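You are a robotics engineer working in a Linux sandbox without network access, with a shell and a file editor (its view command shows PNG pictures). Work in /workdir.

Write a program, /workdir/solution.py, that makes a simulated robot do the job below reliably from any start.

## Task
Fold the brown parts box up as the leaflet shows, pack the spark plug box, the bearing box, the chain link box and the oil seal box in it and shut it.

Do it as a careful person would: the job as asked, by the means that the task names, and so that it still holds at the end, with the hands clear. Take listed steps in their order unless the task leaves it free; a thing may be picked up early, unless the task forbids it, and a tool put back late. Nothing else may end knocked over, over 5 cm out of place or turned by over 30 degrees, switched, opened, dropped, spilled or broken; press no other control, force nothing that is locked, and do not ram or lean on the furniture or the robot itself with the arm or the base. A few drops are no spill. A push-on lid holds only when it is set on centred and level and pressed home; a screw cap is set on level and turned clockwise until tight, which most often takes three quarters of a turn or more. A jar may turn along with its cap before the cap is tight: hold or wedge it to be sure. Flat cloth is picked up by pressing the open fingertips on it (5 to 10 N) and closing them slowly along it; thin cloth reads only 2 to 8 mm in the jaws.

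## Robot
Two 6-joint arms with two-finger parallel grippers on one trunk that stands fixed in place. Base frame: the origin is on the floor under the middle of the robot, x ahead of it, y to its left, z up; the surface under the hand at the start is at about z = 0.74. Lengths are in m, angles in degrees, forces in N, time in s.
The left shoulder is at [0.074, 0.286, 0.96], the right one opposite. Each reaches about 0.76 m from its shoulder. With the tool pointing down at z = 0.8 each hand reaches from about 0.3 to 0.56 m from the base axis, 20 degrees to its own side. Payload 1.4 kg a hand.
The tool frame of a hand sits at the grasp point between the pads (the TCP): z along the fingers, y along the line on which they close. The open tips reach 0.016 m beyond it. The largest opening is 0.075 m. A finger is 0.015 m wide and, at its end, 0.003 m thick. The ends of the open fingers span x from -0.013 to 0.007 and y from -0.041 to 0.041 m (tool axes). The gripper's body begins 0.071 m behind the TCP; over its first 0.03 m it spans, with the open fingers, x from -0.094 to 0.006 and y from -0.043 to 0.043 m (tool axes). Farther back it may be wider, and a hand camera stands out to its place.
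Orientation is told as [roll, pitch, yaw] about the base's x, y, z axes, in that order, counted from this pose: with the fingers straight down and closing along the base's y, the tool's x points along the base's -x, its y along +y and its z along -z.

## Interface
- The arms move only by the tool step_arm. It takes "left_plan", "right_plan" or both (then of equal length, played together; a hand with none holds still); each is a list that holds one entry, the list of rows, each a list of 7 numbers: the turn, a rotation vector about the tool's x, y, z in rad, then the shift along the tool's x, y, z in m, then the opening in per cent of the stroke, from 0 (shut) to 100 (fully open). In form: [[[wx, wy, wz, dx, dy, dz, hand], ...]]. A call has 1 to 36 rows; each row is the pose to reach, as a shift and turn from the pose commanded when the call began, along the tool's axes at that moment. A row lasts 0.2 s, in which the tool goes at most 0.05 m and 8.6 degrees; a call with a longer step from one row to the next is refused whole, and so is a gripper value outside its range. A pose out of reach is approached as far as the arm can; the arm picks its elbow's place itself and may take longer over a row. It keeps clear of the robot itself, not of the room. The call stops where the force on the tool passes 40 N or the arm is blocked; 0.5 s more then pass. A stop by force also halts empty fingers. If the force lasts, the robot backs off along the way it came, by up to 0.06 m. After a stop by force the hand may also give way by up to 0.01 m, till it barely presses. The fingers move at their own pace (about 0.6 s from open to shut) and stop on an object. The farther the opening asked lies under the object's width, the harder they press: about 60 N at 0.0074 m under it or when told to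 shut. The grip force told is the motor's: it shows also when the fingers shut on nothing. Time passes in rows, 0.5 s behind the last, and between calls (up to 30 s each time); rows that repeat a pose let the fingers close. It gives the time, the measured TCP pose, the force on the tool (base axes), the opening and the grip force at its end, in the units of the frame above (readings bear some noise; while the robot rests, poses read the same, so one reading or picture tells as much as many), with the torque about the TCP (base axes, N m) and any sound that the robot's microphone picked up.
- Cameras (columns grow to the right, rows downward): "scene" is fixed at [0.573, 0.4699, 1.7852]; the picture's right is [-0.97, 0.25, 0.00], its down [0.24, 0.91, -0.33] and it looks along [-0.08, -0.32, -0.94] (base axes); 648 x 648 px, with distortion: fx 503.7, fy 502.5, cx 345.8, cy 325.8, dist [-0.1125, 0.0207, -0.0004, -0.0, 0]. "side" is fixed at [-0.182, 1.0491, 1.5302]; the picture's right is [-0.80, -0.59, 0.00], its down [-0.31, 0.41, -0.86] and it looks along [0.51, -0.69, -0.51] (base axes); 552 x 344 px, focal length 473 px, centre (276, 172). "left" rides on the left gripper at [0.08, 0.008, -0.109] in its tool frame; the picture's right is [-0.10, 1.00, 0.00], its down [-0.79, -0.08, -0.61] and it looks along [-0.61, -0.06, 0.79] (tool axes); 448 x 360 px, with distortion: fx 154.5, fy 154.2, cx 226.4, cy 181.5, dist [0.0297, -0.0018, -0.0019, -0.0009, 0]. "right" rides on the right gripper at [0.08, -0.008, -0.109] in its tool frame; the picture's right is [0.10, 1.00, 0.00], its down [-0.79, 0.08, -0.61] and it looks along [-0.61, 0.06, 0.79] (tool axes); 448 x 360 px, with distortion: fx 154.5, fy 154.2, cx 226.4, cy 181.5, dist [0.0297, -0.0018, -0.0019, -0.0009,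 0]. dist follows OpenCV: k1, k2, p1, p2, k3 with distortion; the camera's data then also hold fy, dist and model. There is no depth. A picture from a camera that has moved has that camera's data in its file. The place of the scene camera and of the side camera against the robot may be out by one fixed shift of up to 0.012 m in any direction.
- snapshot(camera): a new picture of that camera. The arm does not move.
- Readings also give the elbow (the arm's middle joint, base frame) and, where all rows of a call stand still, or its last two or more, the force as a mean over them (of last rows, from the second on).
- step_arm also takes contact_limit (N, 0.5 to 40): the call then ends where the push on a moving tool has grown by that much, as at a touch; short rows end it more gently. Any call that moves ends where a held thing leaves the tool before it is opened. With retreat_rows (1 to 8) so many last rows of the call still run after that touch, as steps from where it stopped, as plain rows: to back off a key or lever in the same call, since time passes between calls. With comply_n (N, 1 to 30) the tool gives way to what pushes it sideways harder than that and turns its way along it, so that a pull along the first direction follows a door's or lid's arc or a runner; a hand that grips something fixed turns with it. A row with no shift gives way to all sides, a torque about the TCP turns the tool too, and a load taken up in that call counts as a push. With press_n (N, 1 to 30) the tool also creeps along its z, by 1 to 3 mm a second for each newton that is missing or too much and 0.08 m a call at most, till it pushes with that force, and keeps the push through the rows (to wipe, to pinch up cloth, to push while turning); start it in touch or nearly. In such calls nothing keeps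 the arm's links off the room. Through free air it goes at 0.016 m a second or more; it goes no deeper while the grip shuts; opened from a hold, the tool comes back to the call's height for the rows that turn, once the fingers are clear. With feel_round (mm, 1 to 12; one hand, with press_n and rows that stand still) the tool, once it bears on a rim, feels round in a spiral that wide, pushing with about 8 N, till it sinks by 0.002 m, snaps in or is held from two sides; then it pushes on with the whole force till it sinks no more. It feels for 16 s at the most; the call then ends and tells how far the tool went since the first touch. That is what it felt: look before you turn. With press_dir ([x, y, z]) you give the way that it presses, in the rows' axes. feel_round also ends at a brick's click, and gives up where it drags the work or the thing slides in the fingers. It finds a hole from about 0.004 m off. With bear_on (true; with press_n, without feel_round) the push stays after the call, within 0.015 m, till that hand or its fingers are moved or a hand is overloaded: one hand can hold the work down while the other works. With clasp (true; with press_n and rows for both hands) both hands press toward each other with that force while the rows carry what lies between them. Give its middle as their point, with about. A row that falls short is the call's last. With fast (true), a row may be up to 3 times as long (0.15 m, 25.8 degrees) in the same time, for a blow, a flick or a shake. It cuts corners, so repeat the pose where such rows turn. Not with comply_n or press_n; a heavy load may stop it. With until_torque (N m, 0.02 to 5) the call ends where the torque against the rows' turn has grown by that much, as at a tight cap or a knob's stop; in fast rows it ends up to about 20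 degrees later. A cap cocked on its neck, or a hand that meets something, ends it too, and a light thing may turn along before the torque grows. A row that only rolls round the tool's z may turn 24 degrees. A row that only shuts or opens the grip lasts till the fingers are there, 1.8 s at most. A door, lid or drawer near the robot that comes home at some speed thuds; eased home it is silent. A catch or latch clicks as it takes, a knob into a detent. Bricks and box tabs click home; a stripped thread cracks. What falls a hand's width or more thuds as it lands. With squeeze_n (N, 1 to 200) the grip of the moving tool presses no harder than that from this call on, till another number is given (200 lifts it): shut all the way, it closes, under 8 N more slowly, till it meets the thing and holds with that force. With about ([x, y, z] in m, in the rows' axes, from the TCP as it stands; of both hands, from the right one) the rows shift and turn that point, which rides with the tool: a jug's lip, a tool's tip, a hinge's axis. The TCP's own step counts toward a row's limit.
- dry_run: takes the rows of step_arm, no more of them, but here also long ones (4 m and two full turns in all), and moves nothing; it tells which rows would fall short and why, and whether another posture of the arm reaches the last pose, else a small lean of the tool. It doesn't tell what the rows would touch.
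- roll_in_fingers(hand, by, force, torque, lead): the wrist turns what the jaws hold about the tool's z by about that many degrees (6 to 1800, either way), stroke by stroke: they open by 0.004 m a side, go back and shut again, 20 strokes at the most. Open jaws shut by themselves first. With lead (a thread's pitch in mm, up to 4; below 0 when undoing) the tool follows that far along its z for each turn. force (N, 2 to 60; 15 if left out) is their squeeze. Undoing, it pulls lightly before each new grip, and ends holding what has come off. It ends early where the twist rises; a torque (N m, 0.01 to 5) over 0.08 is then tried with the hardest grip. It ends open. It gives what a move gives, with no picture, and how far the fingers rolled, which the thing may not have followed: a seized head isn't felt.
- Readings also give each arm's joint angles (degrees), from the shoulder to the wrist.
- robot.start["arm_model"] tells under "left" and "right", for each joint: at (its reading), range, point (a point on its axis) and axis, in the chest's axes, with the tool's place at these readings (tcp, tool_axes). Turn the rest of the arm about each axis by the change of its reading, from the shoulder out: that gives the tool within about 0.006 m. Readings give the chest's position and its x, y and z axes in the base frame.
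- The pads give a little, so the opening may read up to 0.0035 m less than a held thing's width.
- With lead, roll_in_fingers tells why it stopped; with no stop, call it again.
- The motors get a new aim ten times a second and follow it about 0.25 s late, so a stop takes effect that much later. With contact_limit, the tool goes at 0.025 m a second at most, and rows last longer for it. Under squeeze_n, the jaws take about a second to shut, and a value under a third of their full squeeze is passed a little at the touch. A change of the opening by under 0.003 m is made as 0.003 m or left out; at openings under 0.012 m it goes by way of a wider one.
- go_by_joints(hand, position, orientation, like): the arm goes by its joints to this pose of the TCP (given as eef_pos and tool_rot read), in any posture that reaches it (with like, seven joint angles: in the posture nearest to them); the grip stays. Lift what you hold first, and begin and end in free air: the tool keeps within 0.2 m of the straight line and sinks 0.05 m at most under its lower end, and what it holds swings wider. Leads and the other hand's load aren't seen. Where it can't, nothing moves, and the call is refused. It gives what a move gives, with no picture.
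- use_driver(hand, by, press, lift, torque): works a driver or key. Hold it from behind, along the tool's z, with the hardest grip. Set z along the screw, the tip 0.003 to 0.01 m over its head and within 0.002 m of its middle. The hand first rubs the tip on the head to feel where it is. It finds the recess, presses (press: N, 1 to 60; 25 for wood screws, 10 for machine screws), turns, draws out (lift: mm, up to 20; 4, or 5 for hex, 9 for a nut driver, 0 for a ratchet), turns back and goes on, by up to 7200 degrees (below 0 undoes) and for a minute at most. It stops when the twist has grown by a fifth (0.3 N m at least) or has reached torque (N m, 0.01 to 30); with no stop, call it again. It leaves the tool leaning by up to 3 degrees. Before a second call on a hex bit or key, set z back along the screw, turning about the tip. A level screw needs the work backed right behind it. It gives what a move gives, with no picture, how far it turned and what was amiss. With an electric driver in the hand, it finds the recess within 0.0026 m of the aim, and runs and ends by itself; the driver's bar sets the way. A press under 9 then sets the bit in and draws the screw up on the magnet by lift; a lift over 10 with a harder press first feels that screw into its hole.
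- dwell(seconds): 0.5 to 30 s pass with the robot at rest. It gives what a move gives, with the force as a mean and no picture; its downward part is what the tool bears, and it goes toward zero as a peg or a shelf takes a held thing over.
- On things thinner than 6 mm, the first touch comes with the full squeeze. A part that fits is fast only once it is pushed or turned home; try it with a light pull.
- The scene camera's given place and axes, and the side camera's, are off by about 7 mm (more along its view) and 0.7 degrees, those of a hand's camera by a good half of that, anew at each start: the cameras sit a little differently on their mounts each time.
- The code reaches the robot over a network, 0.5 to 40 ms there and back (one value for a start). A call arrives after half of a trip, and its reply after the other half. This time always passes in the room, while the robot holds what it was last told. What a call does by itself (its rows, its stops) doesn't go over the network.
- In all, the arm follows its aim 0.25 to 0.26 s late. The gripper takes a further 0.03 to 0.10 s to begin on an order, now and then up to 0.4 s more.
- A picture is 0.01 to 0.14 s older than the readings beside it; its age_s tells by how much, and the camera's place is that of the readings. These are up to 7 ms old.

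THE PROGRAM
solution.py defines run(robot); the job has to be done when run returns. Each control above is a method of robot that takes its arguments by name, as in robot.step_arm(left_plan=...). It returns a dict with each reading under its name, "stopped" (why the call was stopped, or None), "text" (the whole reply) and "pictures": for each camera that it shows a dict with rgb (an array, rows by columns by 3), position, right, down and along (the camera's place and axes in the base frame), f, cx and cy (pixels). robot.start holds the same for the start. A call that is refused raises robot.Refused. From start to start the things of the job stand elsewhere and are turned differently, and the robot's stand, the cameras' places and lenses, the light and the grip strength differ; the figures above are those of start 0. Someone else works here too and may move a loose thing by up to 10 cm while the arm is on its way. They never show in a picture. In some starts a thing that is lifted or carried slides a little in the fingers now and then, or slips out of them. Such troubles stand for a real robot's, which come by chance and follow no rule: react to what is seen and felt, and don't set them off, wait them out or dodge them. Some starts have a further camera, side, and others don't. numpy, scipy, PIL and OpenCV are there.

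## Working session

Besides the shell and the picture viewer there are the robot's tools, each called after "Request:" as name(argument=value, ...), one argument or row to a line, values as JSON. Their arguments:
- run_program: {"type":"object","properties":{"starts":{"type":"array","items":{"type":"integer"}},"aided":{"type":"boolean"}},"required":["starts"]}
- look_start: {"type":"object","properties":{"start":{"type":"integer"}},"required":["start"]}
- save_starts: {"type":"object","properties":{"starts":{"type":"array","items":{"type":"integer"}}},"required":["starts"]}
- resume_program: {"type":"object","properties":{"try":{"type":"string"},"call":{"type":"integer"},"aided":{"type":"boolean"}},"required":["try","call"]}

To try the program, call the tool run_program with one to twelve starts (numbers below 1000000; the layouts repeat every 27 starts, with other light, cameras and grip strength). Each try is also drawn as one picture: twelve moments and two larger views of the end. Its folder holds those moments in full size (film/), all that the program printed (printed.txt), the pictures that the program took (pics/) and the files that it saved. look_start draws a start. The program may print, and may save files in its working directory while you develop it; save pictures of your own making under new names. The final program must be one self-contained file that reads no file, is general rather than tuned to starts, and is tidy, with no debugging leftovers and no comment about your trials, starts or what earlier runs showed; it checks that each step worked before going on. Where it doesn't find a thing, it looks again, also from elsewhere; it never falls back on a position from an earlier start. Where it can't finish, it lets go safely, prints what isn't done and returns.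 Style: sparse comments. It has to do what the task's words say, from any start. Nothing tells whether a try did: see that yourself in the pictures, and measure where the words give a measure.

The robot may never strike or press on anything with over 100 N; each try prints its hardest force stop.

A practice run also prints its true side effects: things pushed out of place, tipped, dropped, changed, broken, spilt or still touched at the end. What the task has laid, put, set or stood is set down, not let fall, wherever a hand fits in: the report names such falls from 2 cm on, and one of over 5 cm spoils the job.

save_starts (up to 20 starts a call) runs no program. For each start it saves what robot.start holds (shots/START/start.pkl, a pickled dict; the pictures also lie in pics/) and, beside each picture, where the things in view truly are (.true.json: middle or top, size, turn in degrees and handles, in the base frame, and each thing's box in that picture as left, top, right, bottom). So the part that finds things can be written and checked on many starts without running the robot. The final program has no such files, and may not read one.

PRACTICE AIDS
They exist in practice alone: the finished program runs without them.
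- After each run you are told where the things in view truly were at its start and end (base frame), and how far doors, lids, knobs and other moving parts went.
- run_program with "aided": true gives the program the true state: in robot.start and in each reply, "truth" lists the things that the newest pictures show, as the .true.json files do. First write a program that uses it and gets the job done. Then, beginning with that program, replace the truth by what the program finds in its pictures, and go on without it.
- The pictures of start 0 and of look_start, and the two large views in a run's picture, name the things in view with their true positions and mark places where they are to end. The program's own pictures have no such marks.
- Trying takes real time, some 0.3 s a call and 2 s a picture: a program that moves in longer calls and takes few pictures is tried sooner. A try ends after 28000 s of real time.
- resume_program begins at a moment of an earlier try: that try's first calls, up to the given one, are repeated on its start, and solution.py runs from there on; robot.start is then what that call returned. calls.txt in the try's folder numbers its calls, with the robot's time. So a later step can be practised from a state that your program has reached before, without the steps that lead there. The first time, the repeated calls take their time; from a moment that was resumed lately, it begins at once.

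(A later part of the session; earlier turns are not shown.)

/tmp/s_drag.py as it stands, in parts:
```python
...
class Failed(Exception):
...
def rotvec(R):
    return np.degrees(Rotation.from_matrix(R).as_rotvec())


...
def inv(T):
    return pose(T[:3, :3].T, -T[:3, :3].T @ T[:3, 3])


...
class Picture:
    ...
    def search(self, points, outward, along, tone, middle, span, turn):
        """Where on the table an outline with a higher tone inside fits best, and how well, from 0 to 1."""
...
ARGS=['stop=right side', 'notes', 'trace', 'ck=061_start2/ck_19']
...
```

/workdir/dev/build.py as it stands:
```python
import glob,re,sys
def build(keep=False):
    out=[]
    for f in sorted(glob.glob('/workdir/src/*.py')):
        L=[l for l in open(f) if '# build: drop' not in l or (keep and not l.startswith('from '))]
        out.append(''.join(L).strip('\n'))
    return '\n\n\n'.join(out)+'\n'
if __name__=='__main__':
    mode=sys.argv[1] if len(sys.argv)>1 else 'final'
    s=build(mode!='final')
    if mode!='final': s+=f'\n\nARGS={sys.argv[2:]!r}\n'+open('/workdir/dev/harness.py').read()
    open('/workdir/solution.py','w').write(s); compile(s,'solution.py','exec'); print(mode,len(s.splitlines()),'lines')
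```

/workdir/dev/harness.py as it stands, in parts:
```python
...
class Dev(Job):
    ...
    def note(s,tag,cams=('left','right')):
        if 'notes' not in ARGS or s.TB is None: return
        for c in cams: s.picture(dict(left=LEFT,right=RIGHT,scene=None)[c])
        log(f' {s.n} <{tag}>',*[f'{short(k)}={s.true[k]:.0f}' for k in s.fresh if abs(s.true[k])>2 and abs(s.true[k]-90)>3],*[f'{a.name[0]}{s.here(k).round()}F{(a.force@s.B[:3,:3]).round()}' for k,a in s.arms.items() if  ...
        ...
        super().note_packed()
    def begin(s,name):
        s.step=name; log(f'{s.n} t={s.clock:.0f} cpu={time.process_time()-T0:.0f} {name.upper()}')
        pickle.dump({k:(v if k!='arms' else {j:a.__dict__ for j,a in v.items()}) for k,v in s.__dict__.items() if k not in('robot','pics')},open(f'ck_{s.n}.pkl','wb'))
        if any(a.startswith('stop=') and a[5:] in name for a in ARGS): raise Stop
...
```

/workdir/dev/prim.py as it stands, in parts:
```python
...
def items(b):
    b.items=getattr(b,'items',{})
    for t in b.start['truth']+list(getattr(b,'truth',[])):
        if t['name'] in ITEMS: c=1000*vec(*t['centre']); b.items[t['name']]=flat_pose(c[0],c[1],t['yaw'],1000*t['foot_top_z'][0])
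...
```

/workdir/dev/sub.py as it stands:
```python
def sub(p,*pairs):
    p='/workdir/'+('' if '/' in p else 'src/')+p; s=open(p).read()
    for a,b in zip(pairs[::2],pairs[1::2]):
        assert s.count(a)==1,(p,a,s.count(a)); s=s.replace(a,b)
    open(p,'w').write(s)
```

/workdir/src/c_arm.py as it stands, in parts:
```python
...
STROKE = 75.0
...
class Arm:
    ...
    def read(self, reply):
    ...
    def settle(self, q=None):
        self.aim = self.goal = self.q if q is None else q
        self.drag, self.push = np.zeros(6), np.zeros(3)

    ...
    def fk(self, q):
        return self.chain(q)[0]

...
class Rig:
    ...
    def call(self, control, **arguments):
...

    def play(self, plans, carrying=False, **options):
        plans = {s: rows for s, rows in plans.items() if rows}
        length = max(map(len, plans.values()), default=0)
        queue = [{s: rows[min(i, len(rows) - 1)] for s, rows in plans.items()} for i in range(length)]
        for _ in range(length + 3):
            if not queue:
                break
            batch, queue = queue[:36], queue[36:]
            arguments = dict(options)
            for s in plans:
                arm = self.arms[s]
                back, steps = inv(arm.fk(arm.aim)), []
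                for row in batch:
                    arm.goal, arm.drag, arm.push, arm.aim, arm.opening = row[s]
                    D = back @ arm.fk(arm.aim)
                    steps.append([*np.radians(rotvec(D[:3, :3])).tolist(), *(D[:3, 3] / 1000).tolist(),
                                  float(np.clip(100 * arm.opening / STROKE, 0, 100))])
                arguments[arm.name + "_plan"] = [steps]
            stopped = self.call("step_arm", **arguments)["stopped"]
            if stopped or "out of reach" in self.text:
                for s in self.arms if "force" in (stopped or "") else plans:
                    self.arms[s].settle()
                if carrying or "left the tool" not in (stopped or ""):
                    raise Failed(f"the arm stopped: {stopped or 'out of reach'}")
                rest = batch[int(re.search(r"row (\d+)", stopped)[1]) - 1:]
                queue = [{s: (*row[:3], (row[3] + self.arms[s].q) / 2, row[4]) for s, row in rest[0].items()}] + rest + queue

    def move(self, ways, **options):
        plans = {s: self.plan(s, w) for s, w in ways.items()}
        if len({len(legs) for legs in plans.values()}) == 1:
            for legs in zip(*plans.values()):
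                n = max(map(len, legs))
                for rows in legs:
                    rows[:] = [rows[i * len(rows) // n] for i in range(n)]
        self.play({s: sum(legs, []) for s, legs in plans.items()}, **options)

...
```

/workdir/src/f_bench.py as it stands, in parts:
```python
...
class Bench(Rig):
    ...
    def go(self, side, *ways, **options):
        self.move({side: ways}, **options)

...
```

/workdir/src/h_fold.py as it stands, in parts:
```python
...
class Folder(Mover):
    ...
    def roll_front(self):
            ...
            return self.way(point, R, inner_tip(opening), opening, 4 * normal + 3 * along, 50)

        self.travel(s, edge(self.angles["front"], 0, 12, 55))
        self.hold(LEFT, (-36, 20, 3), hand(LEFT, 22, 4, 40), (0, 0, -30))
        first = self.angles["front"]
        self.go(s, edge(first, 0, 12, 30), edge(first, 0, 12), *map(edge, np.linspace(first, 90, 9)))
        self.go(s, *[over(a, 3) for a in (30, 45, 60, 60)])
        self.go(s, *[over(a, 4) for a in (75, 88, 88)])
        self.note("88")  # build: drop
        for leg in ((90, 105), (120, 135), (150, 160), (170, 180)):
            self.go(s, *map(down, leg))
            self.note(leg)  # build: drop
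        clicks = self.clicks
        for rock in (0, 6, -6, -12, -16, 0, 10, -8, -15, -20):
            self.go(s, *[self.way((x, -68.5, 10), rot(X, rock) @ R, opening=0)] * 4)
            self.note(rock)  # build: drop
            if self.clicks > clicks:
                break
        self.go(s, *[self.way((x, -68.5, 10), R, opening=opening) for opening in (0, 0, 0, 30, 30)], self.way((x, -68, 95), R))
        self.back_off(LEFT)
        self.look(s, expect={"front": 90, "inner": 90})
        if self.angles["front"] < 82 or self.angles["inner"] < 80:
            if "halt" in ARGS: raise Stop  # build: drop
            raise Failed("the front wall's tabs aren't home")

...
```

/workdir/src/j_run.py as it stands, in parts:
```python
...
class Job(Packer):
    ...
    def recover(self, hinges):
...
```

```bash
cd /workdir; dev/ll | sed 's/ m [0-9].*//' | cut -c1-200 | tail -50
```

```text
== 065_start23
112 t=202 cpu=0 LOCK THE FRONT WALL
 116 stay box(469,64,-96) err(4,9,-0.5) Ls=82/82 Lfe=84/82 Lbe=-36 Rs=83/82 Rfe=84/82 Rbe=-37/-35
 124 tip_over box(479,73,-96) err(4,10,-1.4) front=22/21 Ls=82/81 Lfe=84/81 Lbe=-35 Rs=82/82 Rfe=83/81 Rbe=-37/-35
 128 stay box(479,72,-96) err(5,10,-1.1) front=21/21 Ls=82/81 Lfe=83/81 Lbe=-35/-34 Rs=83/82 Rfe=82/81 Rbe=-37
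 134 <88> top=50 inner=33 Lbe=-34 Lfe=104 Rbe=-35 Rfe=104 Rs=82 Ls=82 l[-42.  10.  -3.]F[-3.  1. 29.] r[ 54. -61.  60.]F[ 4. -5.  8.]
   gap 16 call 135
 137 <(90, 105)> top=34 inner=66 Lbe=-34 Lfe=101 Rbe=-35 Rfe=101 Rs=82 Ls=82 l[-42.  10.  -4.]F[-1.  1. 29.] r[ 54. -60.  50.]F[  4. -10.  24.]
   gap 18 call 138
 140 <(120, 135)> top=25 Lbe=-34 Lfe=97 Rbe=-35 Rfe=97 Rs=84 Ls=84 l[-42.  10.  -4.]F[-3.  1. 30.] r[ 57. -63.  36.]F[ 6. -7. 35.]
 143 <(150, 160)> top=50 inner=104 Lbe=-34 Rbe=-35 Rs=86 Ls=86 l[-43.  10.  -4.]F[-2.  0. 29.] r[ 51. -61.  12.]F[-2.  4.  4.]
   # 144 ['stopped in row 2 (right hand): the held thing left the tool; the commanded pose is now the measured one'] [array([ 2.,  2., 14.]), array([1., 0., 1.])]
 147 <(170, 180)> top=53 inner=119 Lbe=-34 Rbe=-35 l[-40.  14.   5.]F[-1.  1. 13.] r[ 51. -70.   9.]F[ 6. -2.  1.]
 150 <0> top=59 inner=120 Lbe=-34 Rbe=-35 l[-39.  13.   5.]F[-2. -1. 11.] r[ 52. -74.   9.]F[ 5. -4.  1.]
 153 <6> top=58 inner=121 Lbe=-34 Rbe=-35 l[-37.  11.   9.]F[-2.  0. 17.] r[ 53. -76.  10.]F[-8. 10.  2.]
 156 <-6> top=60 inner=120 Lbe=-34 Rbe=-35 l[-37.  13.   6.]F[-2.  3. 12.] r[ 58. -70.  10.]F[ 8. -9.  4.]
 159 <-12> top=61 inner=119 Lbe=-34 Rbe=-35 back=3 l[-36.  15.   8.]F[-1.  2. 15.] r[ 60. -69.  15.]F[ 11. -13.  12.]
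   gap 17 call 160
 162 <-16> top=62 inner=118 Lbe=-34 Rbe=-35 back=4 l[-36.  15.   9.]F[-1.  2. 15.] r[ 60. -68.  17.]F[  9. -13.  16.]
 165 <0> top=59 inner=120 Lbe=-34 Rbe=-35 l[-35.  13.   6.]F[-0. -0. 10.] r[ 58. -72.   9.]F[-6.  9.  2.]
 168 <10> top=58 inner=121 Lbe=-34 Rbe=-35 l[-34.  11.  14.]F[-2. -0. 21.] r[ 58. -75.  10.]F[-5. 10.  4.]
 171 <-8> top=61 inner=118 Lbe=-34 Rbe=-35 l[-35.  13.   6.]F[-1.  1. 12.] r[ 61. -70.  11.]F[  8. -11.   6.]
   gap 17 call 172
 174 <-15> top=62 inner=118 Lbe=-34 Rbe=-35 back=5 l[-35.  14.   9.]F[-2.  3. 16.] r[ 62. -70.  17.]F[  8. -13.  16.]
   gap 11 call 175
 177 <-20> top=63 inner=117 Lbe=-34 Rbe=-35 back=5 l[-35.  15.  10.]F[-2.  2. 16.] r[ 63. -71.  18.]F[ 3. -8. 16.]
   gap 18 call 178
 181 roll_front box(476,65,-96) err(6,9,-1.1) front=50/52 inner=52/53 Ls=82/81 Lfe=83/82 Lbe=-35/-34 Rs=84/82 Rfe=82/82 Rbe=-37/-35
```

```bash
cd /workdir; stat -c '%y %n' runs/064*/ck_0.pkl runs/064*/pics.pkl | cut -c12-19,36-; PYTHONPATH=dev python - <<'E'
from sub import sub
s=open('src/c_arm.py').read()
a=s.index('    def play(self'); b=s.index('    def move(self')
s=s[:a]+'''    def play(self, plans, carrying=False, **options):
        plans = {s: rows for s, rows in plans.items() if rows}
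        length = max(map(len, plans.values()), default=0)
        queue = [{s: rows[min(i, len(rows) - 1)] for s, rows in plans.items()} for i in range(length)]
        standing = {s: (arm.goal, arm.drag, arm.push, arm.aim, arm.opening) for s, arm in self.arms.items()}
        for _ in range(length + 3):
            if not queue:
                break
            batch, queue = queue[:36], queue[36:]
            arguments = dict(options)
            for s in batch[0]:
                arm = self.arms[s]
                back, steps = inv(arm.fk(arm.aim)), []
                for row in batch:
                    arm.goal, arm.drag, arm.push, arm.aim, arm.opening = row[s]
                    D = back @ arm.fk(arm.aim)
                    steps.append([*np.radians(rotvec(D[:3, :3])).tolist(), *(D[:3, 3] / 1000).tolist(),
                                  float(np.clip(100 * arm.opening / STROKE, 0, 100))])
                arguments[arm.name + "_plan"] = [steps]
            stopped = self.call("step_arm", **arguments)["stopped"]
            if stopped or "out of reach" in self.text:
                for s in self.arms if stopped else plans:
                    self.arms[s].settle()
                if carrying or "left the tool" not in (stopped or ""):
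                    raise Failed(f"the arm stopped: {stopped or 'out of reach'}")
                # Card that slides out of the jaws stops both arms, and they take up their ways again.
                rest = [{**standing, **row} for row in batch[int(re.search(r"row (\\d+)", stopped)[1]) - 1:] + queue]
                queue = [{s: (*row[:3], (row[3] + self.arms[s].q) / 2, row[4]) for s, row in rest[0].items()}] + rest

'''+s[b:]
open('src/c_arm.py','w').write(s)
sub('h_fold.py','''        self.note("88")  # build: drop
        for leg in ((90, 105), (120, 135), (150, 160), (170, 180)):
            self.go(s, *map(down, leg))
            self.note(leg)  # build: drop
''','''        for leg in ((90, 105), (120, 135), (150, 160), (170, 180)):
            self.go(s, *map(down, leg))
''','''            self.note(rock)  # build: drop
''','','''            if "halt" in ARGS: raise Stop  # build: drop
''','','(0, 6, -6, -12, -16, 0, 10, -8, -15, -20)','(0, -8, -13, -17, 0, 8, -8, -15, -20)')
sub('dev/harness.py',"    def begin(s,name):","""    def recover(s,h):
        if 'once' in ARGS: s.note('failed',('left','right','scene')); raise Stop
        super().recover(h)
    def begin(s,name):""")
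E
python dev/build.py dev once notes
```

```text
11:08:16 runs/064_start12/ck_0.pkl
11:08:16 runs/064_start19/ck_0.pkl
11:08:16 runs/064_start2/ck_0.pkl
11:08:15 runs/064_start23/ck_0.pkl
11:30:09 runs/064_start12/pics.pkl
11:19:15 runs/064_start19/pics.pkl
11:19:07 runs/064_start2/pics.pkl
11:20:28 runs/064_start23/pics.pkl
dev 1791 lines
```

Request:
run_program(
  starts=[0,12,23,19],
  aided=true,
)

```text
start 0: the program ran to its end; ended at 647 s after 383 calls; force stops 0; side effects: none; picture: runs/066_start0/film.png
truly, at the start (base frame, m): brown parts box middle [0.434, 0.036, 0.741], turned -108.0 degrees; spark plug box middle [0.468, -0.346, 0.76], turned 53.0 degrees; brown parts box inside top [0.436, 0.035, 0.743], turned -108.0 degrees; bearing box middle [0.519, -0.279, 0.758], turned 53.0 degrees; chain link box middle [0.375, -0.276, 0.758], turned 53.0 degrees; oil seal box middle [0.427, -0.209, 0.757], turned 53.0 degrees; brown parts box inner wall middle [0.287, 0.083, 0.741], turned to -0.0 degrees (shut 90.0, open 0.0); brown parts box wall top middle [0.314, 0.074, 0.741], turned to -0.0 degrees (shut 90.0, open 0.0); brown parts box front wall middle [0.341, 0.066, 0.741], turned to -0.0 degrees (shut 90.0, open 0.0); brown parts box right front ear middle [0.304, -0.051, 0.741], turned to -0.0 degrees (shut 90.0, open 0.0); brown parts box right side middle [0.397, -0.08, 0.741], turned to 0.0 degrees (shut 90.0, open 0.0); brown parts box left front ear middle [0.378, 0.182, 0.741], turned to -0.0 degrees (shut 90.0, open 0.0); order board middle [0.449, -0.276, 0.744], turned 53.0 degrees; brown parts box left side middle [0.471, 0.152, 0.741], turned to 0.0 degrees (shut 90.0, open 0.0); brown parts box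 back wall middle [0.527, 0.006, 0.741], turned to -0.0 degrees (shut 90.0, open 0.0); brown parts box right back ear middle [0.489, -0.11, 0.741], turned to 0.0 degrees (shut 90.0, open 0.0)
truly, at the end (base frame, m): brown parts box middle [0.389, 0.0, 0.741], turned -89.0 degrees; spark plug box middle [0.356, 0.033, 0.754], turned -179.0 degrees; brown parts box inside top [0.391, 0.0, 0.743], turned -89.0 degrees; bearing box middle [0.41, 0.049, 0.752], turned 85.0 degrees; chain link box middle [0.429, -0.007, 0.752], turned -179.0 degrees; oil seal box middle [0.37, -0.046, 0.751], turned 180.0 degrees; order board middle [0.449, -0.276, 0.744], turned 53.0 degrees; brown parts box left side middle [0.388, 0.096, 0.767], turned to 91.5 degrees (shut 90.0, open 0.0); brown parts box left front ear middle [0.32, 0.066, 0.766], turned to 89.6 degrees (shut 90.0, open 0.0); brown parts box left lid wing middle [0.392, 0.091, 0.774], turned to 94.5 degrees (shut 90.0, open 0.0); brown parts box right front ear middle [0.321, -0.068, 0.767], turned to 89.6 degrees (shut 90.0, open 0.0); brown parts box right side middle [0.39, -0.096, 0.767], turned to 90.1 degrees (shut 90.0, open 0.0); brown parts box right lid wing middle [0.394, -0.09, 0.774], turned to 94.0 degrees (shut 90.0, open 0.0); brown parts box wall top middle [0.32, 0.0, 0.793], turned to 81.4 degrees (shut 90.0, open 0.0); brown parts box left back ear middle [0.457, 0.069, 0.766], turned to 89.5 degrees (shut 90.0, open 0.0); brown parts box lid flap middle [0.329, 0.0, 0.772], turned to 87.6 degrees (shut 90.0, open 0.0)
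truly, parts that move: brown parts box inner wall turns from 90 (shut) to 0 (open) degrees: -0 at the start, -0 to 110.2 on the way, 97.7 at the end; brown parts box wall top turns from 90 (shut) to 0 (open) degrees: -0 at the start, -0 to 98 on the way, 81.4 at the end; brown parts box front wall turns from 90 (shut) to 0 (open) degrees: -0 at the start, -0 to 90.8 on the way, 89.5 at the end; brown parts box right front ear turns from 90 (shut) to 0 (open) degrees: -0 at the start, -78.5 to 148.4 on the way, 89.6 at the end; brown parts box right side turns from 90 (shut) to 0 (open) degrees: 0 at the start, 0 to 161.1 on the way, 90.1 at the end; brown parts box left front ear turns from 90 (shut) to 0 (open) degrees: -0 at the start, -77.3 to 155 on the way, 89.6 at the end; brown parts box left side turns from 90 (shut) to 0 (open) degrees: 0 at the start, 0 to 160.7 on the way, 91.5 at the end; brown parts box back wall turns from 90 (shut) to 0 (open) degrees: -0 at the start, -1.1 to 90.5 on the way, 87.5 at the end

start 12: the program ran to its end; ended at 277 s after 164 calls; force stops 0; side effects: pk box is still touched; pk box inner is still touched; picture: runs/066_start12/film.png
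truly, at the start (base frame, m): brown parts box middle [0.408, 0.23, 0.741], turned -157.0 degrees; spark plug box middle [0.458, -0.211, 0.76], turned 156.0 degrees; brown parts box inside top [0.408, 0.229, 0.743], turned -157.0 degrees; bearing box middle [0.38, -0.176, 0.758], turned 156.0 degrees; chain link box middle [0.411, -0.317, 0.758], turned 156.0 degrees; oil seal box middle [0.333, -0.282, 0.757], turned 156.0 degrees; brown parts box right back ear middle [0.333, 0.094, 0.741], turned to 0.0 degrees (shut 90.0, open 0.0); brown parts box right lid wing middle [0.38, 0.01, 0.741], turned to 0.0 degrees (shut 90.0, open 0.0); order board middle [0.393, -0.246, 0.744], turned 156.0 degrees; brown parts box right side middle [0.295, 0.183, 0.741], turned to 0.0 degrees (shut 90.0, open 0.0); brown parts box back wall middle [0.446, 0.141, 0.741], turned to -0.0 degrees (shut 90.0, open 0.0); brown parts box lid middle [0.481, 0.056, 0.741], turned to 0.0 degrees (shut 90.0, open 0.0); brown parts box right front ear middle [0.257, 0.272, 0.741], turned to -0.0 degrees (shut 90.0, open 0.0); brown parts box lid flap middle [0.515, -0.025, 0.741], turned to 0.0 degrees (shut 90.0, open 0.0); brown parts box front wall middle [0.37, 0.32, 0.741], turned to -0.0 degrees (shut 90.0, open 0.0); brown parts box left lid wing middle [0.585, 0.096, 0.741], turned to 0.0 degrees (shut 90.0, open 0.0)
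truly, at the end (base frame, m): brown parts box middle [0.468, 0.094, 0.741], turned -97.0 degrees; spark plug box middle [0.458, -0.211, 0.76], turned 156.0 degrees; brown parts box inside top [0.469, 0.094, 0.743], turned -97.0 degrees; bearing box middle [0.38, -0.176, 0.758], turned 156.0 degrees; chain link box middle [0.411, -0.317, 0.758], turned 156.0 degrees; oil seal box middle [0.333, -0.282, 0.757], turned 156.0 degrees; brown parts box right front ear middle [0.394, 0.034, 0.768], turned to 93.9 degrees (shut 90.0, open 0.0); brown parts box wall top middle [0.401, 0.102, 0.793], turned to 74.4 degrees (shut 90.0, open 0.0); brown parts box left side middle [0.479, 0.192, 0.767], turned to 86.5 degrees (shut 90.0, open 0.0); brown parts box inner wall middle [0.429, 0.099, 0.795], turned to 12.8 degrees (shut 90.0, open 0.0); brown parts box front wall middle [0.397, 0.103, 0.767], turned to 90.7 degrees (shut 90.0, open 0.0); brown parts box right side middle [0.456, -0.003, 0.767], turned to 87.7 degrees (shut 90.0, open 0.0); brown parts box back wall middle [0.564, 0.083, 0.742], turned to 0.1 degrees (shut 90.0, open 0.0); brown parts box left front ear middle [0.412, 0.171, 0.769], turned to 98.2 degrees (shut 90.0, open 0.0); brown parts box left back ear middle [0.572, 0.198, 0.766], turned to -36.6 degrees (shut 90.0, open 0.0); brown parts box right back ear middle [0.544, -0.031, 0.766], turned to -38.3 degrees (shut 90.0, open 0.0)
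truly, parts that move: brown parts box right back ear turns from 90 (shut) to 0 (open) degrees: 0 at the start, -76.9 to 0.1 on the way, -38.3 at the end; brown parts box right lid wing turns from 90 (shut) to 0 (open) degrees: 0 at the start, 0 to 0 on the way, 0 at the end; brown parts box right side turns from 90 (shut) to 0 (open) degrees: 0 at the start, 0 to 160.6 on the way, 87.7 at the end; brown parts box back wall turns from 90 (shut) to 0 (open) degrees: -0 at the start, -1.5 to 2.1 on the way, 0.1 at the end; brown parts box lid turns from 90 (shut) to 0 (open) degrees: 0 at the start, 0 to 0 on the way, -0 at the end; brown parts box right front ear turns from 90 (shut) to 0 (open) degrees: -0 at the start, -77 to 154.9 on the way, 93.9 at the end; brown parts box lid flap turns from 90 (shut) to 0 (open) degrees: 0 at the start, 0 to 0 on the way, 0 at the end; brown parts box front wall turns from 90 (shut) to 0 (open) degrees: -0 at the start, -0 to 90.7 on the way, 90.7 at the end
lock the front wall: the arm stopped: out of reach

start 23: the program ran to its end; ended at 272 s after 153 calls; force stops 0; side effects: none; picture: runs/066_start23/film.png
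truly, at the start (base frame, m): brown parts box middle [0.458, 0.084, 0.741], turned -102.0 degrees; spark plug box middle [0.504, -0.324, 0.76], turned 45.0 degrees; brown parts box inside top [0.46, 0.084, 0.743], turned -102.0 degrees; bearing box middle [0.564, -0.264, 0.758], turned 45.0 degrees; chain link box middle [0.422, -0.242, 0.758], turned 45.0 degrees; oil seal box middle [0.482, -0.182, 0.757], turned 45.0 degrees; brown parts box right front ear middle [0.338, -0.015, 0.741], turned to -0.0 degrees (shut 90.0, open 0.0); brown parts box inner wall middle [0.307, 0.116, 0.741], turned to -0.0 degrees (shut 90.0, open 0.0); brown parts box wall top middle [0.335, 0.11, 0.741], turned to -0.0 degrees (shut 90.0, open 0.0); brown parts box front wall middle [0.363, 0.104, 0.741], turned to -0.0 degrees (shut 90.0, open 0.0); brown parts box right side middle [0.434, -0.035, 0.741], turned to 0.0 degrees (shut 90.0, open 0.0); brown parts box left front ear middle [0.388, 0.224, 0.741], turned to -0.0 degrees (shut 90.0, open 0.0); brown parts box right back ear middle [0.528, -0.055, 0.741], turned to 0.0 degrees (shut 90.0, open 0.0); brown parts box left side middle [0.483, 0.204, 0.741], turned to 0.0 degrees (shut 90.0, open 0.0); brown parts box back wall middle [0.554, 0.064, 0.741], turned to -0.0 degrees (shut 90.0, open 0.0); order board middle [0.495, -0.251, 0.744], turned 45.0 degrees
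truly, at the end (base frame, m): brown parts box middle [0.468, 0.071, 0.742], turned -93.0 degrees; spark plug box middle [0.504, -0.324, 0.76], turned 45.0 degrees; brown parts box inside top [0.47, 0.071, 0.743], turned -93.0 degrees; bearing box middle [0.564, -0.264, 0.758], turned 45.0 degrees; chain link box middle [0.422, -0.242, 0.758], turned 45.0 degrees; oil seal box middle [0.482, -0.182, 0.757], turned 45.0 degrees; brown parts box left side middle [0.474, 0.168, 0.767], turned to 90.4 degrees (shut 90.0, open 0.0); brown parts box wall top middle [0.4, 0.075, 0.793], turned to 79.7 degrees (shut 90.0, open 0.0); brown parts box right front ear middle [0.396, 0.008, 0.767], turned to 89.6 degrees (shut 90.0, open 0.0); brown parts box inner wall middle [0.404, 0.075, 0.769], turned to 99.4 degrees (shut 90.0, open 0.0); brown parts box front wall middle [0.397, 0.075, 0.767], turned to 89.5 degrees (shut 90.0, open 0.0); brown parts box left front ear middle [0.404, 0.142, 0.767], turned to 89.6 degrees (shut 90.0, open 0.0); brown parts box left back ear middle [0.565, 0.181, 0.767], turned to -38.9 degrees (shut 90.0, open 0.0); brown parts box right side middle [0.463, -0.025, 0.767], turned to 90.4 degrees (shut 90.0, open 0.0); brown parts box back wall middle [0.566, 0.066, 0.742], turned to 0.0 degrees (shut 90.0, open 0.0); brown parts box right back ear middle [0.552, -0.048, 0.767], turned to -38.8 degrees (shut 90.0, open 0.0)
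truly, parts that move: brown parts box right front ear turns from 90 (shut) to 0 (open) degrees: -0 at the start, -77.7 to 149.8 on the way, 89.6 at the end; brown parts box inner wall turns from 90 (shut) to 0 (open) degrees: -0 at the start, -0 to 109.7 on the way, 99.4 at the end; brown parts box wall top turns from 90 (shut) to 0 (open) degrees: -0 at the start, -0 to 98 on the way, 79.7 at the end; brown parts box front wall turns from 90 (shut) to 0 (open) degrees: -0 at the start, -0 to 90.7 on the way, 89.5 at the end; brown parts box right side turns from 90 (shut) to 0 (open) degrees: 0 at the start, 0 to 160.8 on the way, 90.4 at the end; brown parts box left front ear turns from 90 (shut) to 0 (open) degrees: -0 at the start, -78.7 to 155.8 on the way, 89.6 at the end; brown parts box right back ear turns from 90 (shut) to 0 (open) degrees: 0 at the start, -77.7 to 0 on the way, -38.8 at the end; brown parts box left side turns from 90 (shut) to 0 (open) degrees: 0 at the start, 0 to 161.1 on the way, 90.4 at the end
lock the front wall: the front wall's tabs aren't home

start 19: the program ran to its end; ended at 431 s after 246 calls; force stops 0; side effects: pk bearing is still touched; picture: runs/066_start19/film.png
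truly, at the start (base frame, m): brown parts box middle [0.424, 0.046, 0.741], turned -104.0 degrees; spark plug box middle [0.445, -0.265, 0.76], turned -101.0 degrees; brown parts box inside top [0.426, 0.045, 0.743], turned -104.0 degrees; bearing box middle [0.43, -0.349, 0.758], turned -101.0 degrees; chain link box middle [0.559, -0.286, 0.758], turned -101.0 degrees; oil seal box middle [0.544, -0.37, 0.757], turned -101.0 degrees; brown parts box inner wall middle [0.274, 0.083, 0.741], turned to -0.0 degrees (shut 90.0, open 0.0); brown parts box wall top middle [0.302, 0.076, 0.741], turned to -0.0 degrees (shut 90.0, open 0.0); brown parts box front wall middle [0.33, 0.069, 0.741], turned to -0.0 degrees (shut 90.0, open 0.0); brown parts box right front ear middle [0.3, -0.049, 0.741], turned to -0.0 degrees (shut 90.0, open 0.0); brown parts box right side middle [0.395, -0.073, 0.741], turned to 0.0 degrees (shut 90.0, open 0.0); brown parts box left front ear middle [0.359, 0.188, 0.741], turned to -0.0 degrees (shut 90.0, open 0.0); brown parts box left side middle [0.454, 0.164, 0.741], turned to 0.0 degrees (shut 90.0, open 0.0); brown parts box back wall middle [0.519, 0.022, 0.741], turned to -0.0 degrees (shut 90.0, open 0.0); brown parts box right back ear middle [0.489, -0.096, 0.741], turned to 0.0 degrees (shut 90.0, open 0.0); brown parts box left back ear middle [0.548, 0.141, 0.741], turned to 0.0 degrees (shut 90.0, open 0.0)
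truly, at the end (base frame, m): brown parts box middle [0.343, 0.159, 0.741], turned -82.0 degrees; spark plug box middle [0.445, -0.265, 0.76], turned -101.0 degrees; brown parts box inside top [0.345, 0.159, 0.743], turned -82.0 degrees; bearing box middle [0.415, 0.058, 0.823], turned -174.0 degrees; chain link box middle [0.559, -0.286, 0.758], turned -101.0 degrees; oil seal box middle [0.544, -0.37, 0.757], turned -101.0 degrees; brown parts box right back ear middle [0.421, 0.102, 0.766], turned to 88.9 degrees (shut 90.0, open 0.0); brown parts box right side middle [0.357, 0.064, 0.767], turned to 91.0 degrees (shut 90.0, open 0.0); brown parts box right lid wing middle [0.529, 0.073, 0.808], turned to 1.4 degrees (shut 90.0, open 0.0); brown parts box back wall middle [0.435, 0.172, 0.756], turned to 33.5 degrees (shut 90.0, open 0.0); brown parts box lid middle [0.511, 0.183, 0.806], turned to -0.2 degrees (shut 90.0, open 0.0); brown parts box wall top middle [0.275, 0.149, 0.793], turned to 77.7 degrees (shut 90.0, open 0.0); brown parts box inner wall middle [0.279, 0.149, 0.769], turned to 101.3 degrees (shut 90.0, open 0.0); brown parts box front wall middle [0.272, 0.148, 0.767], turned to 89.6 degrees (shut 90.0, open 0.0); brown parts box left back ear middle [0.401, 0.235, 0.767], turned to 89.7 degrees (shut 90.0, open 0.0); brown parts box lid flap middle [0.583, 0.193, 0.855], turned to 0.8 degrees (shut 90.0, open 0.0)
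truly, parts that move: brown parts box inner wall turns from 90 (shut) to 0 (open) degrees: -0 at the start, -0 to 110.1 on the way, 101.3 at the end; brown parts box wall top turns from 90 (shut) to 0 (open) degrees: -0 at the start, -0 to 98.1 on the way, 77.7 at the end; brown parts box front wall turns from 90 (shut) to 0 (open) degrees: -0 at the start, -0 to 90.6 on the way, 89.6 at the end; brown parts box right front ear turns from 90 (shut) to 0 (open) degrees: -0 at the start, -78.9 to 146.5 on the way, 89.6 at the end; brown parts box right side turns from 90 (shut) to 0 (open) degrees: 0 at the start, 0 to 161.6 on the way, 91 at the end; brown parts box left front ear turns from 90 (shut) to 0 (open) degrees: -0 at the start, -77.7 to 155.4 on the way, 89.6 at the end; brown parts box left side turns from 90 (shut) to 0 (open) degrees: 0 at the start, 0 to 160.8 on the way, 90.4 at the end; brown parts box back wall turns from 90 (shut) to 0 (open) degrees: -0 at the start, -1.2 to 88.4 on the way, 33.5 at the end
pack the bearing box: the box has moved
```

```bash
cd /workdir; grep -v "calibrate\|stay\|first_sight" runs/066_start0/log.txt | sed 's/ m [0-9].*//; s/ err([^)]*)//' | cut -c1-210 | tail -n +8; for s in 12 23 19; do echo == $s; tail -n 9 runs/066_start$s/log.txt | cut -c1-300; done
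```

```text
65 t=106 cpu=18 FOLD THE RIGHT SIDE
 75 fold_side box(456,28,-95) Rs=15/16
 81 fold_side box(456,28,-95) Rs=88/87 Rfe=-40/-40 Rbe=-40/-40
81 t=140 cpu=21 FOLD THE LEFT SIDE
 91 fold_side box(456,28,-95) Ls=13/14 Rs=89/87 Rfe=-41/-40 Rbe=-40/-40
 97 fold_side box(457,28,-94) Ls=87/86 Lfe=-39/-39 Lbe=-35/-39 Rs=89/87 Rfe=-41/-40 Rbe=-41/-40
97 t=170 cpu=24 FOLD THE LEFT FRONT EAR
 108 fold_ear box(457,29,-94) Ls=84/82 Lfe=88/88 Lbe=-36 Rs=88/87 Rfe=-41/-40 Rbe=-41/-40
108 t=192 cpu=25 FOLD THE RIGHT FRONT EAR
 119 fold_ear box(457,29,-95) Ls=84/82 Lfe=88/88 Lbe=-36/-38 Rs=86/82 Rfe=88/85 Rbe=-41
119 t=214 cpu=27 LOCK THE FRONT WALL
 131 tip_over box(464,35,-94) front=27/24 Ls=84/82 Lfe=89/87 Lbe=-38 Rs=86/88 Rfe=87/84 Rbe=-40/-39
   gap 17 call 140
   gap 18 call 141
   # 146 ['heard: click, click'] [array([ 1.,  2., 29.]), array([-9., -3., 10.])]
 150 roll_front box(466,32,-93) front=90/90 inner=94/90 Ls=84/90 Lfe=89/90 Lbe=-38/-38 Rs=89/90 Rfe=86/90 Rbe=-40/-39
150 t=270 cpu=30 PRESS THE FRONT WALL HOME
155 t=276 cpu=31 FOLD THE LEFT BACK EAR
   place [385.  -4. -90.] 0.9s
 165 shift box(383,-4,-90) Lbe=-39 Rbe=-40/-39
 176 fold_ear box(383,-4,-90) Lbe=88/90 Rbe=-40
176 t=311 cpu=34 FOLD THE RIGHT BACK EAR
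 187 fold_ear box(383,-4,-90) Lbe=88/90 Rbe=90/90
187 t=331 cpu=36 RAISE THE BACK WALL
 199 tip_over box(381,-7,-90) back=18/18 Lbe=88/90 Rbe=90/89
 207 raise_back box(384,-7,-89) back=90/90 lid=8/8 Lbe=89/90 Rbe=90 Rw=0/4
 211 raise_back box(384,-7,-90) back=37 Lbe=89/90 Rbe=90/90
211 t=374 cpu=40 PACK THE BEARING BOX
   item bearing box [-52.  19.   3.] 84 true [-49.  21.   4.] -6
224 t=394 cpu=42 PACK THE SPARK PLUG BOX
   item spark plug box [-34. -35.   3.] 89 true [-34. -33.   4.] 90
236 t=415 cpu=43 PACK THE CHAIN LINK BOX
   item chain link box [ 6. 36.  3.] -85 true [ 9. 39.  4.] 90
248 t=436 cpu=44 PACK THE OIL SEAL BOX
   item oil seal box [ 46. -22.   3.] -2 true [ 46. -20.   4.] 89
260 t=457 cpu=46 FOLD THE LID'S FLAP
   place [325.  -4. -90.] 0.3s
 269 shift box(327,-5,-91) back=36/35 Lbe=88/90 Rbe=90/90
 283 crease box(330,-6,-90) back=4/3 flap=63/66 Lbe=88/90 Rbe=90/90
283 t=490 cpu=50 FOLD THE RIGHT WING
 291 hoist box(327,-5,-90) back=13/13 flap=61/66 Lbe=88/90 Rbe=89/90
 306 crease box(326,-4,-90) back=3/3 flap=62/66 Lbe=88/90 Rbe=89/90 Rw=96/94
306 t=526 cpu=53 FOLD THE LEFT WING
 314 hoist box(324,-4,-90) back=13/14 flap=62/66 Lbe=88/90 Rbe=89/90 Rw=97/94
 329 crease box(323,-3,-90) back=2/3 flap=62/66 Lbe=88/90 Lw=96/95 Rbe=89/90 Rw=97/94
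329 t=562 cpu=57 SHUT THE LID
   place [385.  -4. -90.] 0.3s
 339 shift box(381,-3,-89) back=3/4 flap=63 Lbe=89/90 Lw=97 Rbe=89/90 Rw=97/94
   lean off 342 right 16
   lean off 343 right 11
 346 hoist box(377,-0,-89) back=10/10 flap=62/66 Lbe=88/90 Lw=97/95 Rbe=89/90 Rw=98/94
 359 shut box(377,-1,-89) back=89/90 lid=58/58 flap=64/66 Lbe=87 Lw=97/95 Rbe=89/90 Rw=98/94
 364 <flap in> inner=98 flap=110 Rw=94 top=81 lid=63 l[ -2. -52.  94.]F[-4. -9. -0.] r[25. 32. 75.]F[-1.  4.  5.]
 367 <e20> inner=98 flap=108 Rw=94 top=81 lid=78 l[ -3. -59.  62.]F[ 0. -2.  2.] r[25. 27. 62.]F[3. 1. 8.]
 370 <pressed> inner=98 Rw=94 top=81 l[ -5. -61.  60.]F[-0. -3.  1.] r[26. 29. 55.]F[ 1.  2. 10.]
 375 inspect box(376,-0,-89) back=85 lid=93 flap=58/88 Lbe=87 Lw=97/94 Rbe=89/90 Rw=98/94
 381 inspect box(376,-0,-89) back=86/88 lid=92/92 flap=72/88 Lbe=86/90 Lw=97/94 Rbe=89/90 Rw=98/94
END 383 t=647 undone []
== 12
 140 fold_ear box(453,86,-96) err(1,-4,0.1) Ls=86/82 Lfe=89/88 Lbe=-39/-38 Rs=86/82 Rfe=89/88 Rbe=-39 m 33 59 [ 2  2 -1]
140 t=236 cpu=32 LOCK THE FRONT WALL
 144 stay box(454,88,-96) err(-1,-3,-0.1) Ls=85/82 Lfe=89/88 Lbe=-39 Rs=84/82 Rfe=89/88 Rbe=-39/-38 m 66 51 [-1  3  0]
 152 tip_over box(464,97,-97) err(-2,-4,0.3) front=22/22 Ls=85/82 Lfe=89/87 Lbe=-39 Rs=86/87 Rfe=87/87 Rbe=-39/-38 m 74 65 [0 2 0]
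 156 stay box(465,95,-96) err(-1,-4,0.7) front=23/22 Ls=85/82 Lfe=89/87 Lbe=-39/-37 Rs=87/87 Rfe=87/87 Rbe=-39 m 48 60 [-1  4  0]
   gap 16 call 161
   # 161 ['right hand out of reach, approached as far as the arm can: row 2 (row 2: the arm would meet the other arm; short by 0.005 m and 0.0 degrees)'] [array([ 1.,  2., 28.]), array([-10.,  -5.,   4.])]
!! lock the front wall: the arm stopped: out of reach
 164 <failed> Rbe=-38 Lbe=-37 top=74 inner=13 Ls=86 Rfe=94 Lfe=98 l[-39.  17.  -2.]F[-3.  1. 28.] r[ 54. -58.  54.]F[ 6. -9.  4.]
== 23
 130 tip_over box(474,70,-95) err(5,10,-1.3) front=24/23 Ls=85/83 Lfe=89/88 Lbe=-40 Rs=85/88 Rfe=88/85 Rbe=-41/-39 m 98 42 [0 1 1]
 134 stay box(474,70,-95) err(5,10,-1.1) front=24/23 Ls=86/83 Lfe=89/88 Lbe=-40/-39 Rs=87/88 Rfe=87/85 Rbe=-41 m 76 56 [0 1 1]
   gap 17 call 139
   gap 18 call 140
   gap 17 call 146
   # 146 ['heard: click, click'] [array([ 0.,  3., 32.]), array([-15.,  -8.,  10.])]
 150 roll_front box(477,65,-94) err(5,10,-0.9) front=91/90 inner=2/90 Ls=86/90 Lfe=88/90 Lbe=-40/-39 Rs=89/90 Rfe=87/90 Rbe=-41/-39 m 45 78 [ 1  1 -1]
!! lock the front wall: the front wall's tabs aren't home
 153 <failed> inner=99 Lbe=-39 Rbe=-39 top=80 l[-69.  12.  80.]F[ 1.  4. -2.] r[ 51. -72.  94.]F[-3.  3. -2.]
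== 19
 214 stay box(384,-0,-90) err(2,10,0.2) Lbe=90/91 Rbe=90/89 m 74 54 [ 0 10  3]
 222 tip_over box(383,8,-89) err(3,10,0.7) back=18/17 Lbe=90/90 Rbe=90/88 m 70 40 [0 7 2]
 226 stay box(383,11,-90) err(-0,10,0.1) back=18/17 Lbe=90/90 Rbe=89 m 62 -6 [ 1  0 -1]
 230 raise_back box(383,12,-90) err(-1,10,0.3) back=89/88 lid=7/8 Lbe=90/90 Rbe=90/90 Rw=0/4 m 90 41 [ 2 -1  3]
 234 raise_back box(383,11,-90) err(-1,10,0.0) back=35/36 Lbe=90/90 Rbe=89/89 m 72 -31 [0 0 0]
234 t=409 cpu=44 PACK THE BEARING BOX
 243 stay box(352,158,-82) err(2,8,0.4) back=34/34 Lbe=91/90 Rbe=91/89 m 99 -5 [ 7 -4 -4]
!! pack the bearing box: the box has moved
 246 <failed> top=78 back=34 inner=101 r[102.  40.  89.]F[ 5. -0.  8.]
```

View /workdir/runs/066_start0/film.png

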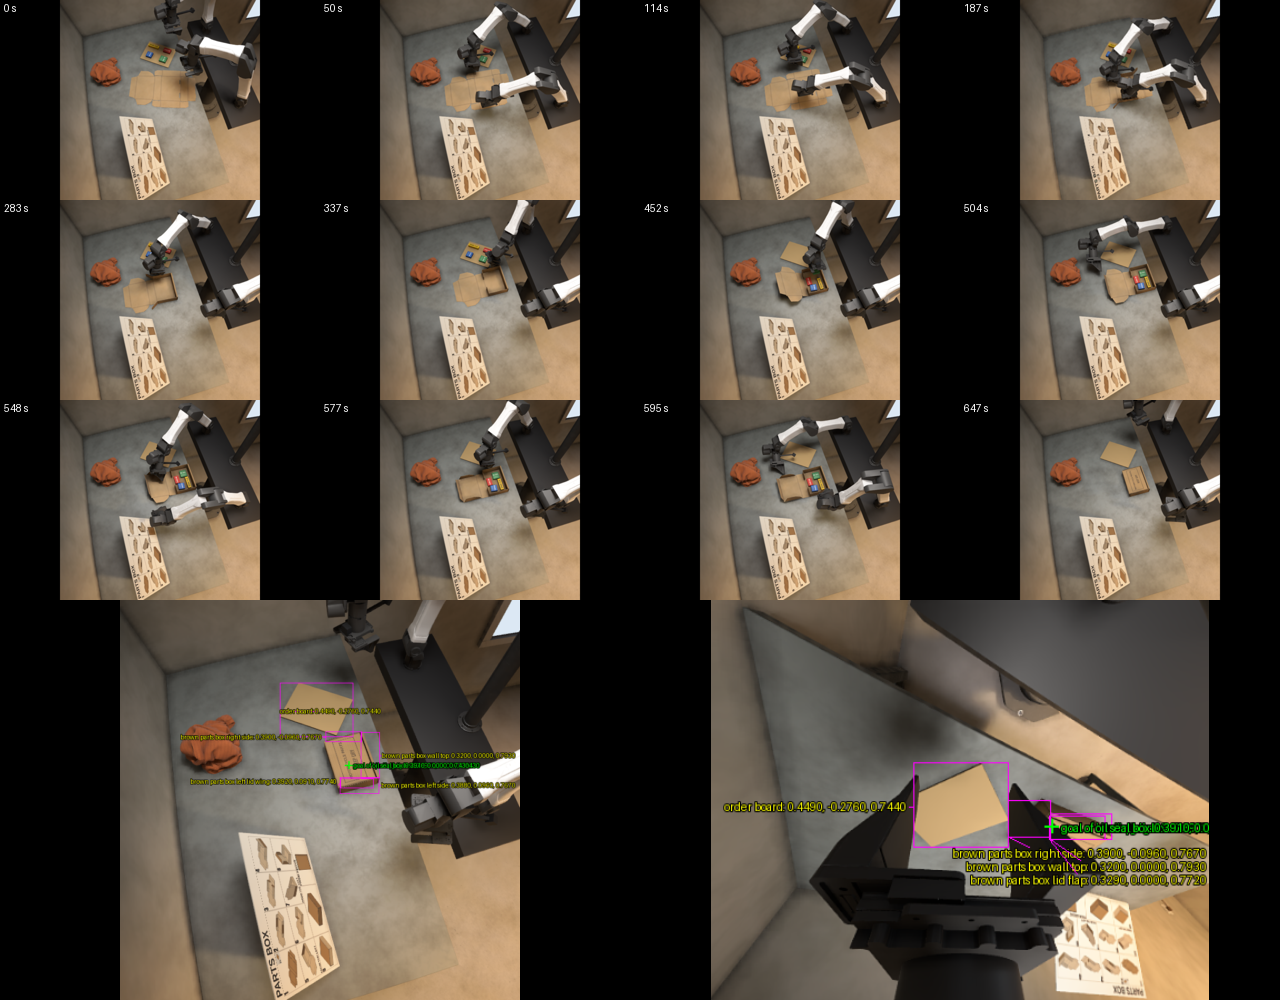

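```bash
cd /workdir && wc -l src/* && cat src/a_geom.py src/b_card.py
```

```text
      0 src/__pycache__
    110 src/a_geom.py
     68 src/b_card.py
    302 src/c_arm.py
    269 src/d_eye.py
     96 src/e_table.py
    211 src/f_bench.py
    140 src/g_place.py
    198 src/h_fold.py
    186 src/i_shut.py
    101 src/j_run.py
   1681 totalwc: src/__pycache__: Is a directory
```

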